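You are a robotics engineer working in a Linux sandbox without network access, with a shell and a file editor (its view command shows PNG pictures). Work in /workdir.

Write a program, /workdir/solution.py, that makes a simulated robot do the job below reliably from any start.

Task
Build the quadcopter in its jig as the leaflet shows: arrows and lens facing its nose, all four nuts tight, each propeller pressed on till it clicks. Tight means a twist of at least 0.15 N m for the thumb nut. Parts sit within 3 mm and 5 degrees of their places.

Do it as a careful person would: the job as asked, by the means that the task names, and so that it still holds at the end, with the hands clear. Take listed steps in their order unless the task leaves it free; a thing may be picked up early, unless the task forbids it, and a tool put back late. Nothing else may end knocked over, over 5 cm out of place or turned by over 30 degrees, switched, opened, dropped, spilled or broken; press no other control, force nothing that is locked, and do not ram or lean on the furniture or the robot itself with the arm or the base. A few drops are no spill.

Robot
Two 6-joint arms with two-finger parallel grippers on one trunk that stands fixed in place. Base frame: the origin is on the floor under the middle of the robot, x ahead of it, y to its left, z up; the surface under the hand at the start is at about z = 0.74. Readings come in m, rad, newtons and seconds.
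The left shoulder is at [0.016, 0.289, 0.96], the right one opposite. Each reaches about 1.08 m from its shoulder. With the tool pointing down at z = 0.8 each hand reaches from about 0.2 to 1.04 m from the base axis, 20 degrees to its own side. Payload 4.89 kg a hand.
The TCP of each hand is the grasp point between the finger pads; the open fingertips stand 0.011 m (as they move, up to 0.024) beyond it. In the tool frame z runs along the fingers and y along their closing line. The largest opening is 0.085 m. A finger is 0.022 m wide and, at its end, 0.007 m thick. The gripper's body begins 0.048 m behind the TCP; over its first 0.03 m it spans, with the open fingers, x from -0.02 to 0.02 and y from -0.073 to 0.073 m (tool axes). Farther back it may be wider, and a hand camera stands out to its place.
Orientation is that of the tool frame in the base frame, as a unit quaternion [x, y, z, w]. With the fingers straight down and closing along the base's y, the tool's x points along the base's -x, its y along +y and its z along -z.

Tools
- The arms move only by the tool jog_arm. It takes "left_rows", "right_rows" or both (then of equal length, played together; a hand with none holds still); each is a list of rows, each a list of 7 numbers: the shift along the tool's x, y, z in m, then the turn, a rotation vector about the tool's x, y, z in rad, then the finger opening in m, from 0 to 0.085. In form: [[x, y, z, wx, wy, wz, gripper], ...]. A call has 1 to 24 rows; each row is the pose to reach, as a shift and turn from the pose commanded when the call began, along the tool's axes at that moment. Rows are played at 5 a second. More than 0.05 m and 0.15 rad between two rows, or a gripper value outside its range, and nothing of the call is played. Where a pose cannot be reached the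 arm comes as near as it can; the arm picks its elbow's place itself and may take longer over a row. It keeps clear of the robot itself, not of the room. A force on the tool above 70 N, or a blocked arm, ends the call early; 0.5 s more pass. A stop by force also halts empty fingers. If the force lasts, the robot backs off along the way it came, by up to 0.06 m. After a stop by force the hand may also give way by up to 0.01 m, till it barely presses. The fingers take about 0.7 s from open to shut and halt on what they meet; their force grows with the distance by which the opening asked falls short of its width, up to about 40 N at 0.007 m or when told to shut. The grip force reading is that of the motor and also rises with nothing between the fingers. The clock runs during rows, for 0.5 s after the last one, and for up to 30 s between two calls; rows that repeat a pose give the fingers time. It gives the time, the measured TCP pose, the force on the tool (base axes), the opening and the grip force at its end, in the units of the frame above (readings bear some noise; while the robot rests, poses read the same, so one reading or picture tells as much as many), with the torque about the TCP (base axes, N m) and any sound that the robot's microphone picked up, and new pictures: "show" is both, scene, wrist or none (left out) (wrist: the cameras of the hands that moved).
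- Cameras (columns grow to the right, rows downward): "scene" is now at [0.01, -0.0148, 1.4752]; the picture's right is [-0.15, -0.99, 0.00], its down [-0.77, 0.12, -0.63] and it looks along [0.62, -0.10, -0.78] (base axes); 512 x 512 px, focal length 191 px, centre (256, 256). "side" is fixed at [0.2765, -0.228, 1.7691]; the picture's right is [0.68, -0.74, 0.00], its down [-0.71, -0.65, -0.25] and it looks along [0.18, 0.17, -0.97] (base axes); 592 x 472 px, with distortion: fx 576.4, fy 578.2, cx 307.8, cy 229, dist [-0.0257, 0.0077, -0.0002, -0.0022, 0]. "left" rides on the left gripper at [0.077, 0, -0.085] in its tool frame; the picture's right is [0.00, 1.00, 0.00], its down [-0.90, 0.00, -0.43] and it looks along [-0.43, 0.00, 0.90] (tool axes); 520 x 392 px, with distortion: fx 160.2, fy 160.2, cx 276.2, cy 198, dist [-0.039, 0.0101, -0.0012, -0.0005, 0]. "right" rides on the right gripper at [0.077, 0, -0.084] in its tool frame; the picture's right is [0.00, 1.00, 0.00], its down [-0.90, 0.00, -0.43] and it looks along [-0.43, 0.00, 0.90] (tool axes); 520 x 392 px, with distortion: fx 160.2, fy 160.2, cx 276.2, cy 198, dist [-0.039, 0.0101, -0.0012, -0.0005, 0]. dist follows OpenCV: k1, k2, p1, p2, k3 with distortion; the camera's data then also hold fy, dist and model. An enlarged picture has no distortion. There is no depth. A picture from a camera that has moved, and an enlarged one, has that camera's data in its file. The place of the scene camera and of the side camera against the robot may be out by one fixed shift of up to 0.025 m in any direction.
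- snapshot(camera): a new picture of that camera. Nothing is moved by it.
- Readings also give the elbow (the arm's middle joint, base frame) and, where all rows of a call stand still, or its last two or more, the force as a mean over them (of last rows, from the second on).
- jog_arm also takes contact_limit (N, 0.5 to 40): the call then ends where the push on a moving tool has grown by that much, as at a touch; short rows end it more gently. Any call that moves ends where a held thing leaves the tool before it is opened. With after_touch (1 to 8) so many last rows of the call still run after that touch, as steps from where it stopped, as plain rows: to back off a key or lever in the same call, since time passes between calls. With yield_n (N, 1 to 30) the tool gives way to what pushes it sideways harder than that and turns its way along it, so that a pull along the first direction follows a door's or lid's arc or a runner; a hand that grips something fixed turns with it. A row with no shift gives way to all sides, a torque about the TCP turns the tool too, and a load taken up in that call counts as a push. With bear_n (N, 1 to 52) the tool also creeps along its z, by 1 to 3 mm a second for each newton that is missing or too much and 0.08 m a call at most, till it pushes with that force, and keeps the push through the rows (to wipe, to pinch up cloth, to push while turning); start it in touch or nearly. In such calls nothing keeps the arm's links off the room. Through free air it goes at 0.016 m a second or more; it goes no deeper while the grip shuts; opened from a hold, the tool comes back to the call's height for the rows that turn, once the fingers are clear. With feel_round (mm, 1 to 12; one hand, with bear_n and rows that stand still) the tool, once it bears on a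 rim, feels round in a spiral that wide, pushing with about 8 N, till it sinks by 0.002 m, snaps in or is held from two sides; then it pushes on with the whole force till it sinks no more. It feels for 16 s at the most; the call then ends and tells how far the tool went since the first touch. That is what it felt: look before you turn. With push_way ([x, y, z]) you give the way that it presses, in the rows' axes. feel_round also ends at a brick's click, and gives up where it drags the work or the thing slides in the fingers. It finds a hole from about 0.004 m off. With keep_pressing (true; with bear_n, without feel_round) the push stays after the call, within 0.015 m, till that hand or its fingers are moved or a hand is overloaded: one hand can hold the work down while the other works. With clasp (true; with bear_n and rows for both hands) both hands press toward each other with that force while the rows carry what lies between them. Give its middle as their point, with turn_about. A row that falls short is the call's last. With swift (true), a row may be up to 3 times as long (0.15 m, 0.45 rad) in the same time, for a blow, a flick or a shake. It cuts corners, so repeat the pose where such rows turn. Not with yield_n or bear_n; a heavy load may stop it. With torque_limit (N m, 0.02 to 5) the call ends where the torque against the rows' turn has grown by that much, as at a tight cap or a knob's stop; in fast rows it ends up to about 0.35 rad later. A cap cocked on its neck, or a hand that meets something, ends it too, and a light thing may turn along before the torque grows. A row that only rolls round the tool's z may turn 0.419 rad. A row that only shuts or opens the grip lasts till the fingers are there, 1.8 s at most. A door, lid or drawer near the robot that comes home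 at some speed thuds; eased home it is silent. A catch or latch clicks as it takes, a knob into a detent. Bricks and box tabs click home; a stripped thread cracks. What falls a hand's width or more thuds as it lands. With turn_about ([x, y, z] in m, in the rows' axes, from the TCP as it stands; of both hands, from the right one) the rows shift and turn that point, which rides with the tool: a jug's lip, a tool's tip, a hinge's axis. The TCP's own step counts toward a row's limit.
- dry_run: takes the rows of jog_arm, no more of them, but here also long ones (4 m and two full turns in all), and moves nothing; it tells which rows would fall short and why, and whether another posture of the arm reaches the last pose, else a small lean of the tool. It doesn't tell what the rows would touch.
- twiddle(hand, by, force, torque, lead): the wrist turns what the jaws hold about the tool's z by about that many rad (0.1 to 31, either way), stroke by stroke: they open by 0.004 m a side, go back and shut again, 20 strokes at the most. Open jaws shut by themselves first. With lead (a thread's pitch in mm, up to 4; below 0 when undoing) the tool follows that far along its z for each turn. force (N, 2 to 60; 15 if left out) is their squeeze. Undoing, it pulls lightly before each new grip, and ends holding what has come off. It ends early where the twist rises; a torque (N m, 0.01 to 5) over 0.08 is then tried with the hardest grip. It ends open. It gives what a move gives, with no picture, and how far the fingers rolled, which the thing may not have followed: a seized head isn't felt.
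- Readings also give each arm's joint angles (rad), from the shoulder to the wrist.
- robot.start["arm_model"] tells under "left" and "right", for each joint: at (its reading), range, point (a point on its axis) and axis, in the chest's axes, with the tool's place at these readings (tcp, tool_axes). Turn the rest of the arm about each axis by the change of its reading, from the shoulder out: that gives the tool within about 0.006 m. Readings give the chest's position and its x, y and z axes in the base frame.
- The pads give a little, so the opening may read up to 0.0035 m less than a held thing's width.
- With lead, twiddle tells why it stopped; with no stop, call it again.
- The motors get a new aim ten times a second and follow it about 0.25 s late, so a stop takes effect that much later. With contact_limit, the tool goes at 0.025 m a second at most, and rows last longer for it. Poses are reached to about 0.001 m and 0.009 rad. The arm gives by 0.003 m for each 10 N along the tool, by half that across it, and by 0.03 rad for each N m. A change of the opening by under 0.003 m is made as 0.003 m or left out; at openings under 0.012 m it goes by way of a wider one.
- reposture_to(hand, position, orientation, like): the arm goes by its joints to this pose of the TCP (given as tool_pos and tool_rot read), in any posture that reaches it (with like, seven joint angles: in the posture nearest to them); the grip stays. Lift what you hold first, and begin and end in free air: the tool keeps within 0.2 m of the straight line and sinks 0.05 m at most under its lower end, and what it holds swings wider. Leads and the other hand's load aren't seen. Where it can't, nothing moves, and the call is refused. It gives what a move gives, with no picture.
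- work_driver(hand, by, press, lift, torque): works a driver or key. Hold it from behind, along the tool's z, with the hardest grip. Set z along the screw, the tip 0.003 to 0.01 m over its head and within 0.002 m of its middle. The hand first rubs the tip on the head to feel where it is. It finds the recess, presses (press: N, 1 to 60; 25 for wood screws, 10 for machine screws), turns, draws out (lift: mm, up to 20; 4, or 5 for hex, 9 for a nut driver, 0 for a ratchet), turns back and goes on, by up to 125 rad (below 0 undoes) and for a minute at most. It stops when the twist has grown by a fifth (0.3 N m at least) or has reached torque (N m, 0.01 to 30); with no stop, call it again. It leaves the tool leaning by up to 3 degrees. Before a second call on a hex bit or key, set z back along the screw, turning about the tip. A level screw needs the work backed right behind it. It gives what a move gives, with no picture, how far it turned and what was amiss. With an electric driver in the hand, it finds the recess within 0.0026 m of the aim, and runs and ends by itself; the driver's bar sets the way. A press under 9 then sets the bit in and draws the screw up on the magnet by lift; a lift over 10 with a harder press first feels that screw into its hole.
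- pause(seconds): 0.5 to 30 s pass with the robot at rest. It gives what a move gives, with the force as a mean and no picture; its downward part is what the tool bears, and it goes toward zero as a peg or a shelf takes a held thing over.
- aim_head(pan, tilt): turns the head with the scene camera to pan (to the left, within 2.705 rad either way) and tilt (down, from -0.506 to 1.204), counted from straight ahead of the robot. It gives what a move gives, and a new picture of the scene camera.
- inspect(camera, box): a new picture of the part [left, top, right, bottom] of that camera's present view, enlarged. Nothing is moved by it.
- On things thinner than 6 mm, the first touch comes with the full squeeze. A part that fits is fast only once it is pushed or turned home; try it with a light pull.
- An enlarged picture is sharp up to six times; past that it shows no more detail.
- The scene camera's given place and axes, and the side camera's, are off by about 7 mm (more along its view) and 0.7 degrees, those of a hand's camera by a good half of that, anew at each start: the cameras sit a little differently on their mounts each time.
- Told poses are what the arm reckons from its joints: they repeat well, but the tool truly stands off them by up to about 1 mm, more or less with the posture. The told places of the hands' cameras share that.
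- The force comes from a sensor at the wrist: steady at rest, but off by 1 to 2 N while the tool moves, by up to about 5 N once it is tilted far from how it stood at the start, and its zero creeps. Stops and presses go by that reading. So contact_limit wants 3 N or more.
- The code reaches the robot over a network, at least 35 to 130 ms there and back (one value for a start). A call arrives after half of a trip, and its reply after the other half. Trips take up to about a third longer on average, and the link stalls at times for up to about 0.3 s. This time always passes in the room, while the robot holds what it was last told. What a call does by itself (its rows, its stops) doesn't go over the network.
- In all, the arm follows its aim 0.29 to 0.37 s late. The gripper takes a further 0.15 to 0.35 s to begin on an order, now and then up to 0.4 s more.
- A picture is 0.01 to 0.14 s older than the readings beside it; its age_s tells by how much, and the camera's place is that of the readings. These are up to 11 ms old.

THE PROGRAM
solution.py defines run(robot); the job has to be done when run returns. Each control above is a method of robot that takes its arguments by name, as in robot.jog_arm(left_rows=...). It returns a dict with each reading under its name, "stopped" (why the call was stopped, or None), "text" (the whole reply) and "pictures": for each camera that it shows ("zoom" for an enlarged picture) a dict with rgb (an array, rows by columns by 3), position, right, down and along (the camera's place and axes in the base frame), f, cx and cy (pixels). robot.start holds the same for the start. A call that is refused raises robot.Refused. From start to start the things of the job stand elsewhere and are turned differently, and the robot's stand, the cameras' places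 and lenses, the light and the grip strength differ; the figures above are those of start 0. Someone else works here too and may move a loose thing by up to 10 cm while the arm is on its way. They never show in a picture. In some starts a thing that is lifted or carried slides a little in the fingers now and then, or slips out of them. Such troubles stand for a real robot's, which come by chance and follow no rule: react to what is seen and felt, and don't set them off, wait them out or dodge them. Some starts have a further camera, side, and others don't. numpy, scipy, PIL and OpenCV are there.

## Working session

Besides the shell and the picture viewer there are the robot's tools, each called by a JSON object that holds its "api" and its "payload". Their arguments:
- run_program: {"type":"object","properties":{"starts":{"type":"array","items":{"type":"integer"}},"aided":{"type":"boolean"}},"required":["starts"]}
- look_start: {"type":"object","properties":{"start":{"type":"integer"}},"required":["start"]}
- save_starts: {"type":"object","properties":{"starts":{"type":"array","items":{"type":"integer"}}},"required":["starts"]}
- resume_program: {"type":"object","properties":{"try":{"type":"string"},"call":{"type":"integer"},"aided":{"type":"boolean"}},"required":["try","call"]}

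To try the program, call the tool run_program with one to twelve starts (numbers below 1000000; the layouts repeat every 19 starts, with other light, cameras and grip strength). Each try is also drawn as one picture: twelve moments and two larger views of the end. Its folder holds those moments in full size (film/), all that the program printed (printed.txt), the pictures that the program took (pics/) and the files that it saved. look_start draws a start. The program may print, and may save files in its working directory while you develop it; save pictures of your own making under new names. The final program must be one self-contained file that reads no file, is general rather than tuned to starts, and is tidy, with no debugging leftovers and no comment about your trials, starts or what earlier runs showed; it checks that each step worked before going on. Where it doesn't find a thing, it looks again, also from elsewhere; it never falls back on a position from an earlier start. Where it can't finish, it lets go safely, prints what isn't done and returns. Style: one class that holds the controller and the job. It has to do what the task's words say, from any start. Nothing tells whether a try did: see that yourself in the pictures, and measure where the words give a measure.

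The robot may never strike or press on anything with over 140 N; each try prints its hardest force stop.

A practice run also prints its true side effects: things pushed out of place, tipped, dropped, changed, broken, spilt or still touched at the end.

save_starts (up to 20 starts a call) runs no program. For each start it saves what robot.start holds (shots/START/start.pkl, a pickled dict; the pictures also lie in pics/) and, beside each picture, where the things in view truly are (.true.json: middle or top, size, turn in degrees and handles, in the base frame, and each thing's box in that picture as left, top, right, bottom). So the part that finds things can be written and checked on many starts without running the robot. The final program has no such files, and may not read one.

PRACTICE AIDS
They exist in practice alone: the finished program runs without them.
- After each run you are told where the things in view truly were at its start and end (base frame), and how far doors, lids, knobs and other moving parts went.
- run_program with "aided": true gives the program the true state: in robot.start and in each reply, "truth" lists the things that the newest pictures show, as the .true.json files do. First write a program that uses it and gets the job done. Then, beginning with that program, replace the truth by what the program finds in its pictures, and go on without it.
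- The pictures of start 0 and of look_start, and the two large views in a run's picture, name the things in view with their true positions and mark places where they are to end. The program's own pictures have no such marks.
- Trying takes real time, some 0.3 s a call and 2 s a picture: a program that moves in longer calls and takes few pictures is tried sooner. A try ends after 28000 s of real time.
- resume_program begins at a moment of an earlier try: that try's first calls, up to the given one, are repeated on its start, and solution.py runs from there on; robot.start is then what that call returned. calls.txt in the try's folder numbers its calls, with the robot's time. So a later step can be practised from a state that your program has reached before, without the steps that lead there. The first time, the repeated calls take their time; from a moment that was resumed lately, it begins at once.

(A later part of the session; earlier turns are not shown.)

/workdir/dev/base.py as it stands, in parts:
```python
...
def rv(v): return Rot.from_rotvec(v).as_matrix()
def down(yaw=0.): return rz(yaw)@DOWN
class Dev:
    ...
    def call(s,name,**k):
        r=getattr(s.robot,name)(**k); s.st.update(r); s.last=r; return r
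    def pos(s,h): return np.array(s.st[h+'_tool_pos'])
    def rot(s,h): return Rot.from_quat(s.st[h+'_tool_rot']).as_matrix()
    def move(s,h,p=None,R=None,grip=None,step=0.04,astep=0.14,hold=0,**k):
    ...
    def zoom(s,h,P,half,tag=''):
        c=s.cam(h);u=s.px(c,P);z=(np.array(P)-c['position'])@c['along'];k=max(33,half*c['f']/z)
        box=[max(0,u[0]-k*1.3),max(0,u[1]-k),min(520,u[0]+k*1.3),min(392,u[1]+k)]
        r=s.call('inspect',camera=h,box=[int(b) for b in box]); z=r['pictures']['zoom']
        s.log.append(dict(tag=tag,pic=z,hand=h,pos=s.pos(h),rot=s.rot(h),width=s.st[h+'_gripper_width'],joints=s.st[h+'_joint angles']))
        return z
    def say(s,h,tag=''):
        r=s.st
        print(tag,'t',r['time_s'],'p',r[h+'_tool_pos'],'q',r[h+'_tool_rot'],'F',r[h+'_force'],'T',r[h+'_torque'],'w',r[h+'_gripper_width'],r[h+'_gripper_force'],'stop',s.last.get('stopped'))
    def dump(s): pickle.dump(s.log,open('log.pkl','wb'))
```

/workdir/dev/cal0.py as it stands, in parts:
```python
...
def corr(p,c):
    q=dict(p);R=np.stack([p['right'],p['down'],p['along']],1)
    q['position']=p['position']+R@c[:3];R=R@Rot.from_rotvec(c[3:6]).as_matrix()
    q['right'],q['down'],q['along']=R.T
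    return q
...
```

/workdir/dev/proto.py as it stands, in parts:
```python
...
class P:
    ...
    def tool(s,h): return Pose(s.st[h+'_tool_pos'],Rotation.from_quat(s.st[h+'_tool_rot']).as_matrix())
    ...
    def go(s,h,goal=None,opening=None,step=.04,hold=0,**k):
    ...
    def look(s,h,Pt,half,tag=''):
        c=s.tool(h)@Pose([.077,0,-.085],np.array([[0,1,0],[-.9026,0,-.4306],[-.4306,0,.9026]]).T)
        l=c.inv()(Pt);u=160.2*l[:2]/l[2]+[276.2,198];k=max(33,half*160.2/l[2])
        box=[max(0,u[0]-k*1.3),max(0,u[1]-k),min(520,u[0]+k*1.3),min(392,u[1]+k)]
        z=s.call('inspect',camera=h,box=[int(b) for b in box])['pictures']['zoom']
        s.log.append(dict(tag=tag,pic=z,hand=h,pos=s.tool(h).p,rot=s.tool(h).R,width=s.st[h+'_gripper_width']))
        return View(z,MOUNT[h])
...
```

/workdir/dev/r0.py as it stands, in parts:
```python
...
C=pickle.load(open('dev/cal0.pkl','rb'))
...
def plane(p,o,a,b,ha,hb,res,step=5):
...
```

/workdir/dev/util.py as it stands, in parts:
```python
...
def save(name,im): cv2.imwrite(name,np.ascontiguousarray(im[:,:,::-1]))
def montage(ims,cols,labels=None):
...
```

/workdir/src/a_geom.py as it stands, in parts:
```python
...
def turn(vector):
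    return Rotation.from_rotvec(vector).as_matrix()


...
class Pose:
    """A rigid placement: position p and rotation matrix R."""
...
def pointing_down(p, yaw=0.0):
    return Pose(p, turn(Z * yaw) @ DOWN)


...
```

View /workdir/view/m.png

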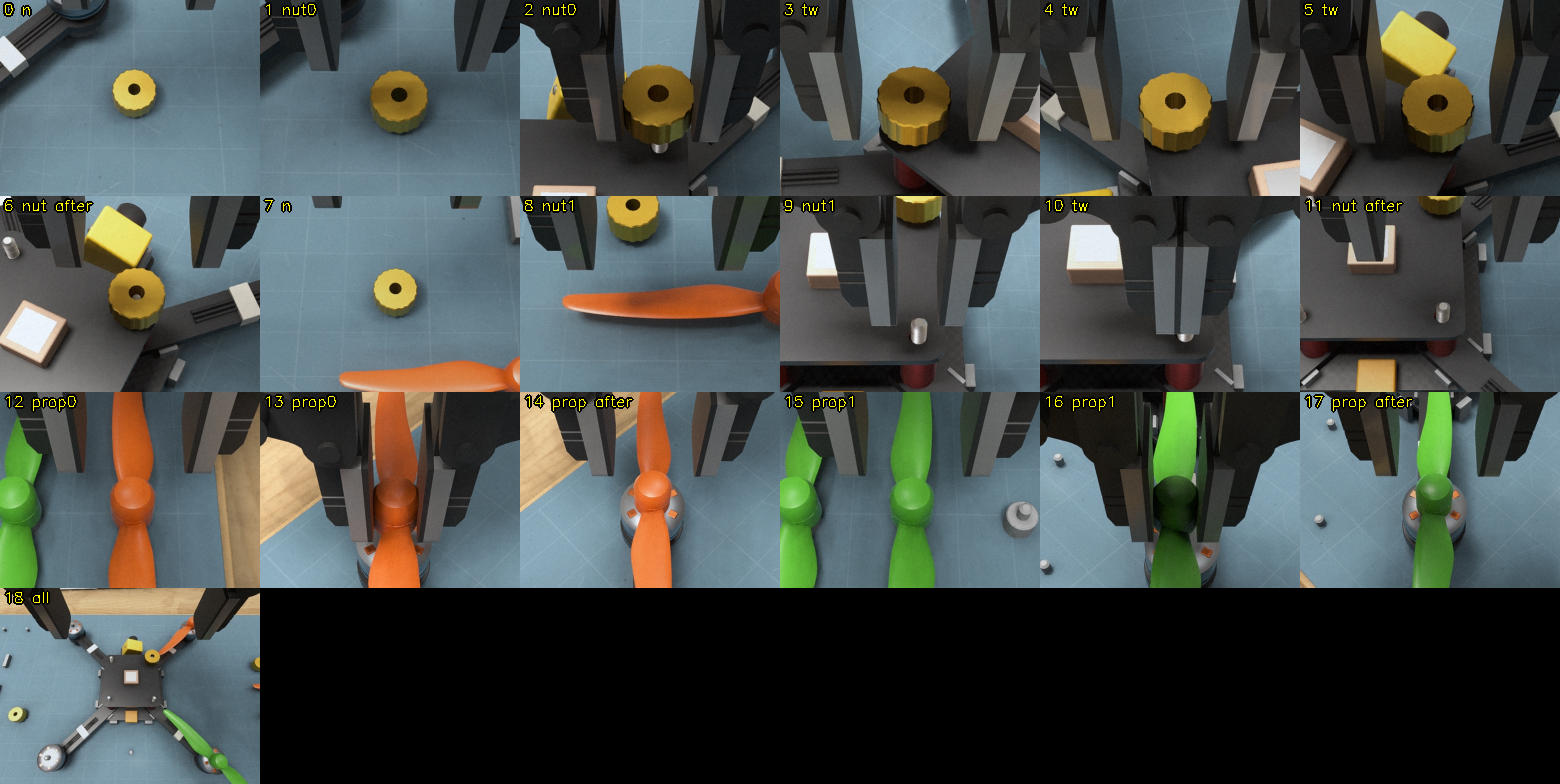

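```bash
cd /workdir
cat > dev/e4.py <<'EOF'
import time
def run(robot):
    t0=time.time()
    d=Dev(robot)
    d.move('right',[0.5,-0.1,1.0],down(0))
    # left camera looks along -y at the right gripper
    R=np.array([[0,0,1.],[1,0,0],[0,-1,0]]).T
    R=np.stack([[0,0,1.],np.cross([0,-1.,0],[0,0,1.]),[0,-1.,0]],1)
    R=down(-np.pi/2)@rv([0,-1.13,0])
    d.move('left',[0.5,0.25,1.0],down(-np.pi/2))
    d.move('left',[0.5,0.2,1.02],R); d.say('left')
    for yaw,w in((0,0.085),(1.5708,0.085),(1.5708,0.03),(1.5708,0.0)):
        d.move('right',[0.5,-0.1,1.0],down(yaw),grip=w,hold=3)
        d.zoom('left',[0.5,-0.1,1.08],0.13,'grip');d.log[-1]['other']=(d.pos('right'),d.rot('right'))
    for i in range(2): d.call('pause',seconds=30)
    d.dump()
    print('wall',t0%10000,time.time()%10000)
EOF
cat dev/base.py dev/e4.py > solution.py
```

```text
(no output)
```

{"api": "run_program", "payload": {"starts": [0,1,2,3]}}

```text
start 0: the program ran to its end; ended at 78 s after 13 calls; force stops 0; side effects: none; picture: runs/008_start0/film.png
truly, at the start (base frame, m): motor arm middle [0.402, 0.131, 0.778], turned -90.0 degrees; spacer sleeve middle [0.494, -0.04, 0.766], turned 149.0 degrees; motor arm middle [0.454, 0.131, 0.778], turned -90.0 degrees; spacer sleeve middle [0.694, 0.16, 0.752], turned -63.0 degrees; motor arm middle [0.506, 0.131, 0.778], turned -90.0 degrees; spacer sleeve middle [0.685, 0.001, 0.752], turned -56.0 degrees; motor arm middle [0.558, 0.131, 0.778], turned -90.0 degrees; spacer sleeve middle [0.683, 0.072, 0.752], turned 150.0 degrees; speed controller middle [0.407, -0.262, 0.761], turned -73.0 degrees; flight controller middle [0.634, -0.19, 0.762], turned 38.0 degrees; flight camera middle [0.688, -0.388, 0.753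], turned 52.0 degrees; top plate middle [0.605, -0.4, 0.767], turned -90.0 degrees; thumb nut middle [0.336, -0.241, 0.747], turned -122.0 degrees; push-on propeller middle [0.392, -0.376, 0.77], turned -90.0 degrees; thumb nut middle [0.471, 0.039, 0.761], turned -77.0 degrees; push-on propeller middle [0.432, -0.376, 0.77], turned -90.0 degrees
truly, at the end (base frame, m): motor arm middle [0.402, 0.131, 0.778], turned -90.0 degrees; spacer sleeve middle [0.494, -0.04, 0.766], turned 149.0 degrees; motor arm middle [0.454, 0.131, 0.778], turned -90.0 degrees; spacer sleeve middle [0.694, 0.16, 0.752], turned -63.0 degrees; motor arm middle [0.506, 0.131, 0.778], turned -90.0 degrees; spacer sleeve middle [0.685, 0.001, 0.752], turned -56.0 degrees; motor arm middle [0.558, 0.131, 0.778], turned -90.0 degrees; spacer sleeve middle [0.683, 0.072, 0.752], turned 150.0 degrees; speed controller middle [0.407, -0.262, 0.761], turned -73.0 degrees; flight controller middle [0.634, -0.19, 0.762], turned 38.0 degrees; flight camera middle [0.688, -0.388, 0.753], turned 52.0 degrees; top plate middle [0.605, -0.4, 0.767], turned -90.0 degrees; thumb nut middle [0.336, -0.241, 0.747], turned -122.0 degrees; push-on propeller middle [0.392, -0.376, 0.77], turned -90.0 degrees; thumb nut middle [0.471, 0.039, 0.761], turned -77.0 degrees; push-on propeller middle [0.432, -0.376, 0.77], turned -90.0 degrees
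 t 8.2 p [0.4997, 0.2004, 1.0202] q [0.599, 0.597, -0.377, 0.379] F [-1.6, -3.6, -0.3] T [0.13, -0.14, 0.21] w 0.0851 0.0 stop None
wall 5399.51965379715 5446.70995259285

start 1: the program ran to its end; ended at 79 s after 13 calls; force stops 0; side effects: none; picture: runs/008_start1/film.png
truly, at the start (base frame, m): motor arm middle [0.352, 0.231, 0.778], turned -90.0 degrees; spacer sleeve middle [0.292, 0.239, 0.752], turned 44.0 degrees; motor arm middle [0.404, 0.231, 0.778], turned -90.0 degrees; spacer sleeve middle [0.59, 0.144, 0.766], turned -21.0 degrees; motor arm middle [0.456, 0.231, 0.778], turned -90.0 degrees; spacer sleeve middle [0.553, -0.012, 0.766], turned -45.0 degrees; motor arm middle [0.508, 0.231, 0.778], turned -90.0 degrees; spacer sleeve middle [0.605, -0.141, 0.766], turned -69.0 degrees; speed controller middle [0.531, -0.395, 0.754], turned -138.0 degrees; flight controller middle [0.607, -0.074, 0.762], turned -77.0 degrees; flight camera middle [0.672, 0.056, 0.753], turned -58.0 degrees; top plate middle [0.555, -0.3, 0.767], turned -90.0 degrees; thumb nut middle [0.29, -0.279, 0.75], turned -89.0 degrees; push-on propeller middle [0.342, -0.276, 0.77], turned -90.0 degrees; thumb nut middle [0.379, 0.031, 0.761], turned 135.0 degrees; push-on propeller middle [0.382, -0.276, 0.77], turned -90.0 degrees
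truly, at the end (base frame, m): motor arm middle [0.352, 0.231, 0.778], turned -90.0 degrees; spacer sleeve middle [0.292, 0.239, 0.752], turned 44.0 degrees; motor arm middle [0.404, 0.231, 0.778], turned -90.0 degrees; spacer sleeve middle [0.59, 0.144, 0.766], turned -21.0 degrees; motor arm middle [0.456, 0.231, 0.778], turned -90.0 degrees; spacer sleeve middle [0.553, -0.012, 0.766], turned -45.0 degrees; motor arm middle [0.508, 0.231, 0.778], turned -90.0 degrees; spacer sleeve middle [0.605, -0.141, 0.766], turned -69.0 degrees; speed controller middle [0.531, -0.395, 0.754], turned -138.0 degrees; flight controller middle [0.607, -0.074, 0.762], turned -77.0 degrees; flight camera middle [0.672, 0.056, 0.753], turned -58.0 degrees; top plate middle [0.555, -0.3, 0.767], turned -90.0 degrees; thumb nut middle [0.29, -0.279, 0.75], turned -89.0 degrees; push-on propeller middle [0.342, -0.276, 0.77], turned -90.0 degrees; thumb nut middle [0.379, 0.031, 0.761], turned 135.0 degrees; push-on propeller middle [0.382, -0.276, 0.77], turned -90.0 degrees
 t 8.0 p [0.5012, 0.2003, 1.0207] q [0.596, 0.598, -0.379, 0.379] F [5.2, 0.6, 1.3] T [0.07, 0.41, -0.67] w 0.0853 0.0 stop None
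wall 5401.128667831421 5449.97592830658

start 2: the program ran to its end; ended at 79 s after 13 calls; force stops 0; side effects: none; picture: runs/008_start2/film.png
truly, at the start (base frame, m): motor arm middle [0.402, 0.281, 0.778], turned -90.0 degrees; spacer sleeve middle [0.587, 0.404, 0.752], turned -112.0 degrees; motor arm middle [0.454, 0.281, 0.778], turned -90.0 degrees; spacer sleeve middle [0.685, 0.268, 0.752], turned -88.0 degrees; motor arm middle [0.506, 0.281, 0.778], turned -90.0 degrees; spacer sleeve middle [0.676, 0.031, 0.752], turned 56.0 degrees; motor arm middle [0.558, 0.281, 0.778], turned -90.0 degrees; spacer sleeve middle [0.66, 0.192, 0.766], turned -152.0 degrees; speed controller middle [0.567, -0.066, 0.761], turned -146.0 degrees; flight controller middle [0.676, -0.115, 0.756], turned 140.0 degrees; flight camera middle [0.624, 0.065, 0.767], turned 75.0 degrees; top plate middle [0.605, -0.25, 0.767], turned -90.0 degrees; thumb nut middle [0.357, 0.336, 0.761], turned 150.0 degrees; push-on propeller middle [0.392, -0.226, 0.77], turned -90.0 degrees; thumb nut middle [0.339, -0.09, 0.747], turned 75.0 degrees; push-on propeller middle [0.432, -0.226, 0.77], turned -90.0 degrees
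truly, at the end (base frame, m): motor arm middle [0.402, 0.281, 0.778], turned -90.0 degrees; spacer sleeve middle [0.587, 0.404, 0.752], turned -112.0 degrees; motor arm middle [0.454, 0.281, 0.778], turned -90.0 degrees; spacer sleeve middle [0.685, 0.268, 0.752], turned -88.0 degrees; motor arm middle [0.506, 0.281, 0.778], turned -90.0 degrees; spacer sleeve middle [0.676, 0.031, 0.752], turned 56.0 degrees; motor arm middle [0.558, 0.281, 0.778], turned -90.0 degrees; spacer sleeve middle [0.66, 0.192, 0.766], turned -152.0 degrees; speed controller middle [0.567, -0.066, 0.761], turned -146.0 degrees; flight controller middle [0.676, -0.115, 0.756], turned 140.0 degrees; flight camera middle [0.624, 0.065, 0.767], turned 75.0 degrees; top plate middle [0.605, -0.25, 0.767], turned -90.0 degrees; thumb nut middle [0.357, 0.336, 0.761], turned 150.0 degrees; push-on propeller middle [0.392, -0.226, 0.77], turned -90.0 degrees; thumb nut middle [0.339, -0.09, 0.747], turned 75.0 degrees; push-on propeller middle [0.432, -0.226, 0.77], turned -90.0 degrees
 t 7.4 p [0.4999, 0.2, 1.0208] q [0.598, 0.596, -0.379, 0.379] F [-2.9, 0.6, 1.3] T [0.12, -0.13, 0.37] w 0.0851 0.0 stop None
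wall 5401.368844032288 5449.03342628479

start 3: the program ran to its end; ended at 79 s after 13 calls; force stops 0; side effects: none; picture: runs/008_start3/film.png
truly, at the start (base frame, m): motor arm middle [0.402, 0.181, 0.778], turned -90.0 degrees; spacer sleeve middle [0.563, 0.287, 0.752], turned -28.0 degrees; motor arm middle [0.454, 0.181, 0.778], turned -90.0 degrees; spacer sleeve middle [0.683, 0.201, 0.746], turned -97.0 degrees; motor arm middle [0.506, 0.181, 0.778], turned -90.0 degrees; spacer sleeve middle [0.6, -0.109, 0.766], turned -83.0 degrees; motor arm middle [0.558, 0.181, 0.778], turned -90.0 degrees; spacer sleeve middle [0.674, -0.173, 0.752], turned 62.0 degrees; speed controller middle [0.582, -0.27, 0.761], turned -92.0 degrees; flight controller middle [0.697, -0.356, 0.748], turned -119.0 degrees; flight camera middle [0.604, 0.059, 0.767], turned -153.0 degrees; top plate middle [0.605, -0.35, 0.767], turned -90.0 degrees; thumb nut middle [0.437, -0.181, 0.761], turned 73.0 degrees; push-on propeller middle [0.392, -0.326, 0.77], turned -90.0 degrees; thumb nut middle [0.372, -0.176, 0.761], turned -38.0 degrees; push-on propeller middle [0.432, -0.326, 0.77], turned -90.0 degrees
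truly, at the end (base frame, m): motor arm middle [0.402, 0.181, 0.778], turned -90.0 degrees; spacer sleeve middle [0.563, 0.287, 0.752], turned -28.0 degrees; motor arm middle [0.454, 0.181, 0.778], turned -90.0 degrees; spacer sleeve middle [0.683, 0.201, 0.746], turned -97.0 degrees; motor arm middle [0.506, 0.181, 0.778], turned -90.0 degrees; spacer sleeve middle [0.6, -0.109, 0.766], turned -83.0 degrees; motor arm middle [0.558, 0.181, 0.778], turned -90.0 degrees; spacer sleeve middle [0.674, -0.173, 0.752], turned 62.0 degrees; speed controller middle [0.582, -0.27, 0.761], turned -92.0 degrees; flight controller middle [0.697, -0.356, 0.748], turned -119.0 degrees; flight camera middle [0.604, 0.059, 0.767], turned -153.0 degrees; top plate middle [0.605, -0.35, 0.767], turned -90.0 degrees; thumb nut middle [0.437, -0.181, 0.761], turned 73.0 degrees; push-on propeller middle [0.392, -0.326, 0.77], turned -90.0 degrees; thumb nut middle [0.372, -0.176, 0.761], turned -38.0 degrees; push-on propeller middle [0.432, -0.326, 0.77], turned -90.0 degrees
 t 8.2 p [0.5006, 0.2, 1.0192] q [0.596, 0.6, -0.378, 0.376] F [-1.1, -0.8, -0.4] T [-0.01, -0.08, 0.14] w 0.0852 0.1 stop None
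wall 5400.812109231949 5448.609835863113
```

```bash
cd /workdir; grep wall runs/008*/printed.txt
```

```text
runs/008_start0/printed.txt:wall 5399.51965379715 5446.70995259285
runs/008_start1/printed.txt:wall 5401.128667831421 5449.97592830658
runs/008_start2/printed.txt:wall 5401.368844032288 5449.03342628479
runs/008_start3/printed.txt:wall 5400.812109231949 5448.609835863113
```

```bash
cd /workdir && cat > dev/r1.py <<'EOF'
from r0 import *
L=pickle.load(open('runs/008_start0/log.pkl','rb'));mounts,_=pickle.load(open('dev/cal1.pkl','rb')) if 0 else (None,None)
ims=[]
for l in L:
    p,R=l['other'];q=corr(l['pic'],C['left'])
    ims.append(plane(q,p+[0,0,0.06],[-1,0,0],[0,0,1],125,95,0.33,step=10))
save('view/m.png',montage(ims,2))
EOF
python3 dev/r1.py
```

```text
(no output)
```

View /workdir/view/m.png

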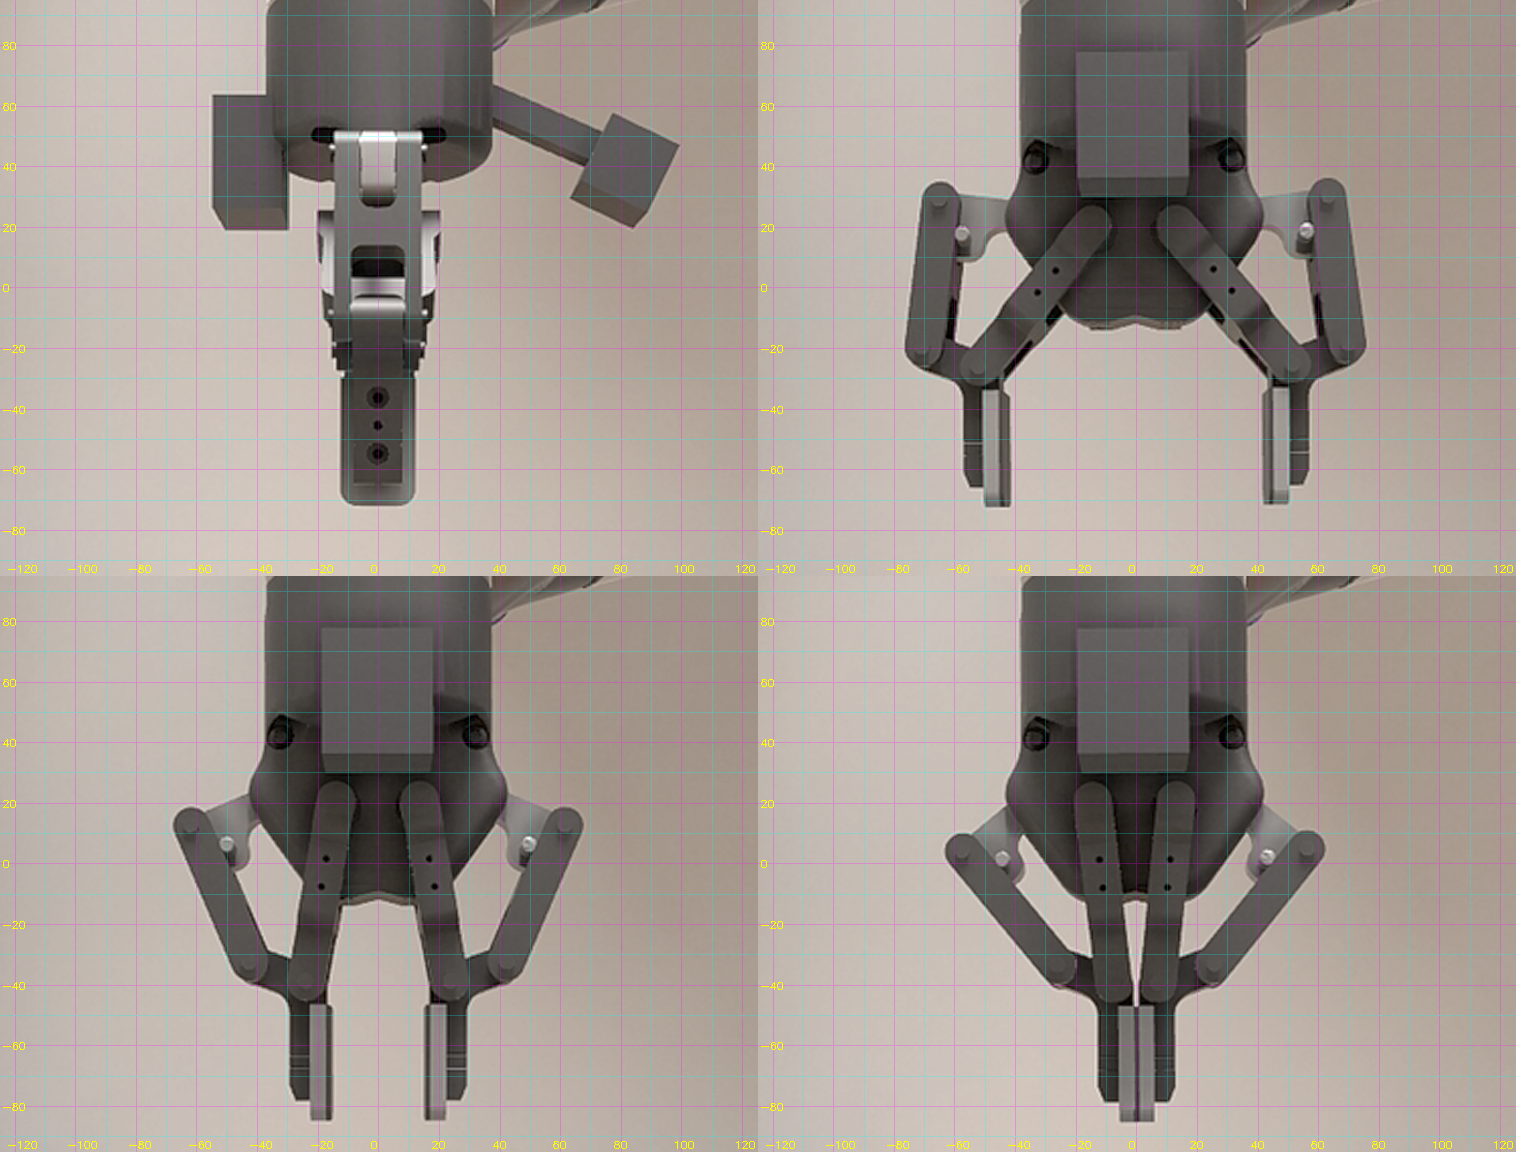

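```bash
cd /workdir
cat > dev/e5.py <<'EOF'
def run(robot):
    s=P(robot);global MOUNT
    MOUNT={'left':Pose(),'right':Pose()}
    T=robot.start['truth']
    tp=[t for t in T if t['name']=='top plate'][0]['centre'];J=np.array([tp[0]-.095,tp[1]+.28,.7675])
    park={'left':pointing_down([.4,.5,1.02]),'right':pointing_down([.4,-.5,1.02])}
    for h in park: s.go(h,park[h])
    r=s.call('aim_head',pan=0.0,tilt=0.95);s.log.append(dict(tag='head',pic=r['pictures']['scene']))
    def stand(P,dist,lean,yaw):
        R=turn(Z*yaw);cam=np.array(P)+R@[-dist*np.sin(lean),0,dist*np.cos(lean)]
        return pointing_down(cam+R@[.077,0,-.085],yaw)
    rng=np.random.default_rng(int(tp[0]*1e4))
    out=open('dry.txt','w')
    for h,sg in(('right',-1),('left',1)):
        for dx,dy in((-.09,.3),(.14,.3),(.14 if sg>0 else -.09,0)):
            c=J+[dx,sg*dy,-.015];s.go(h,stand(c,.29,.2,0),hold=1,opening=.085);s.look(h,c,.135,'tile')
        for yaw,d,ln in((0,.3,0),(-1.5,.17,.35),(0,.19,.1),(1.5,.2,.3)):
            c=J+[.005,0,.01];s.go(h,stand(c,d,ln,yaw),hold=1,opening=.03);s.look(h,c,.12 if d>.25 else .062,'jig')
        s.look(h,s.tool(h)([0,0,.012]),.022,'fingers')
        for t in T:
            c=np.array(t['centre'])
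            if (c[1]>J[1]/2)!=(sg>0): continue
            if t['name'] in('motor arm','push-on propeller') and abs(c[0]-J[0]+.11)>.02: continue
            half={'motor arm':.06,'push-on propeller':.065,'top plate':.055}.get(t['name'],.035)
            s.go(h,stand(c,.19,0,0),hold=1,opening=.04);s.look(h,c,half,'A '+t['name']);s.log[-1]['truth']=t
            yaw=rng.uniform(-1.2,1.2)
            s.go(h,pointing_down([c[0],c[1],c[2]+.085],yaw),hold=1);s.look(h,c,half*.8,'B '+t['name']);s.log[-1]['truth']=t
        s.go(h,Pose(s.aim[h].p*[1,1,0]+[0,0,.93],s.aim[h].R))
        for rows in([[0,0,0.01,0,0,0,.04]],[[0,0,0,0,0,2.5,.04],[0,0,0,0,0,4,.04]],[[.3,0,0.1,0,0,0,.04],[-.9,0,0.1,0,0,0,.04]]):
            try: r=robot.dry_run(**{h+'_rows':rows});print({k:v for k,v in r.items() if k!='pictures'},file=out)
            except robot.Refused as e: print('refused',e,file=out)
        s.go(h,park[h])
    out.close()
    pickle.dump(dict(log=s.log,J=J,T=T),open('data.pkl','wb'))
EOF
cat src/a_geom.py src/b_models.py dev/proto.py dev/e5.py > solution.py
```

```text
(no output)
```

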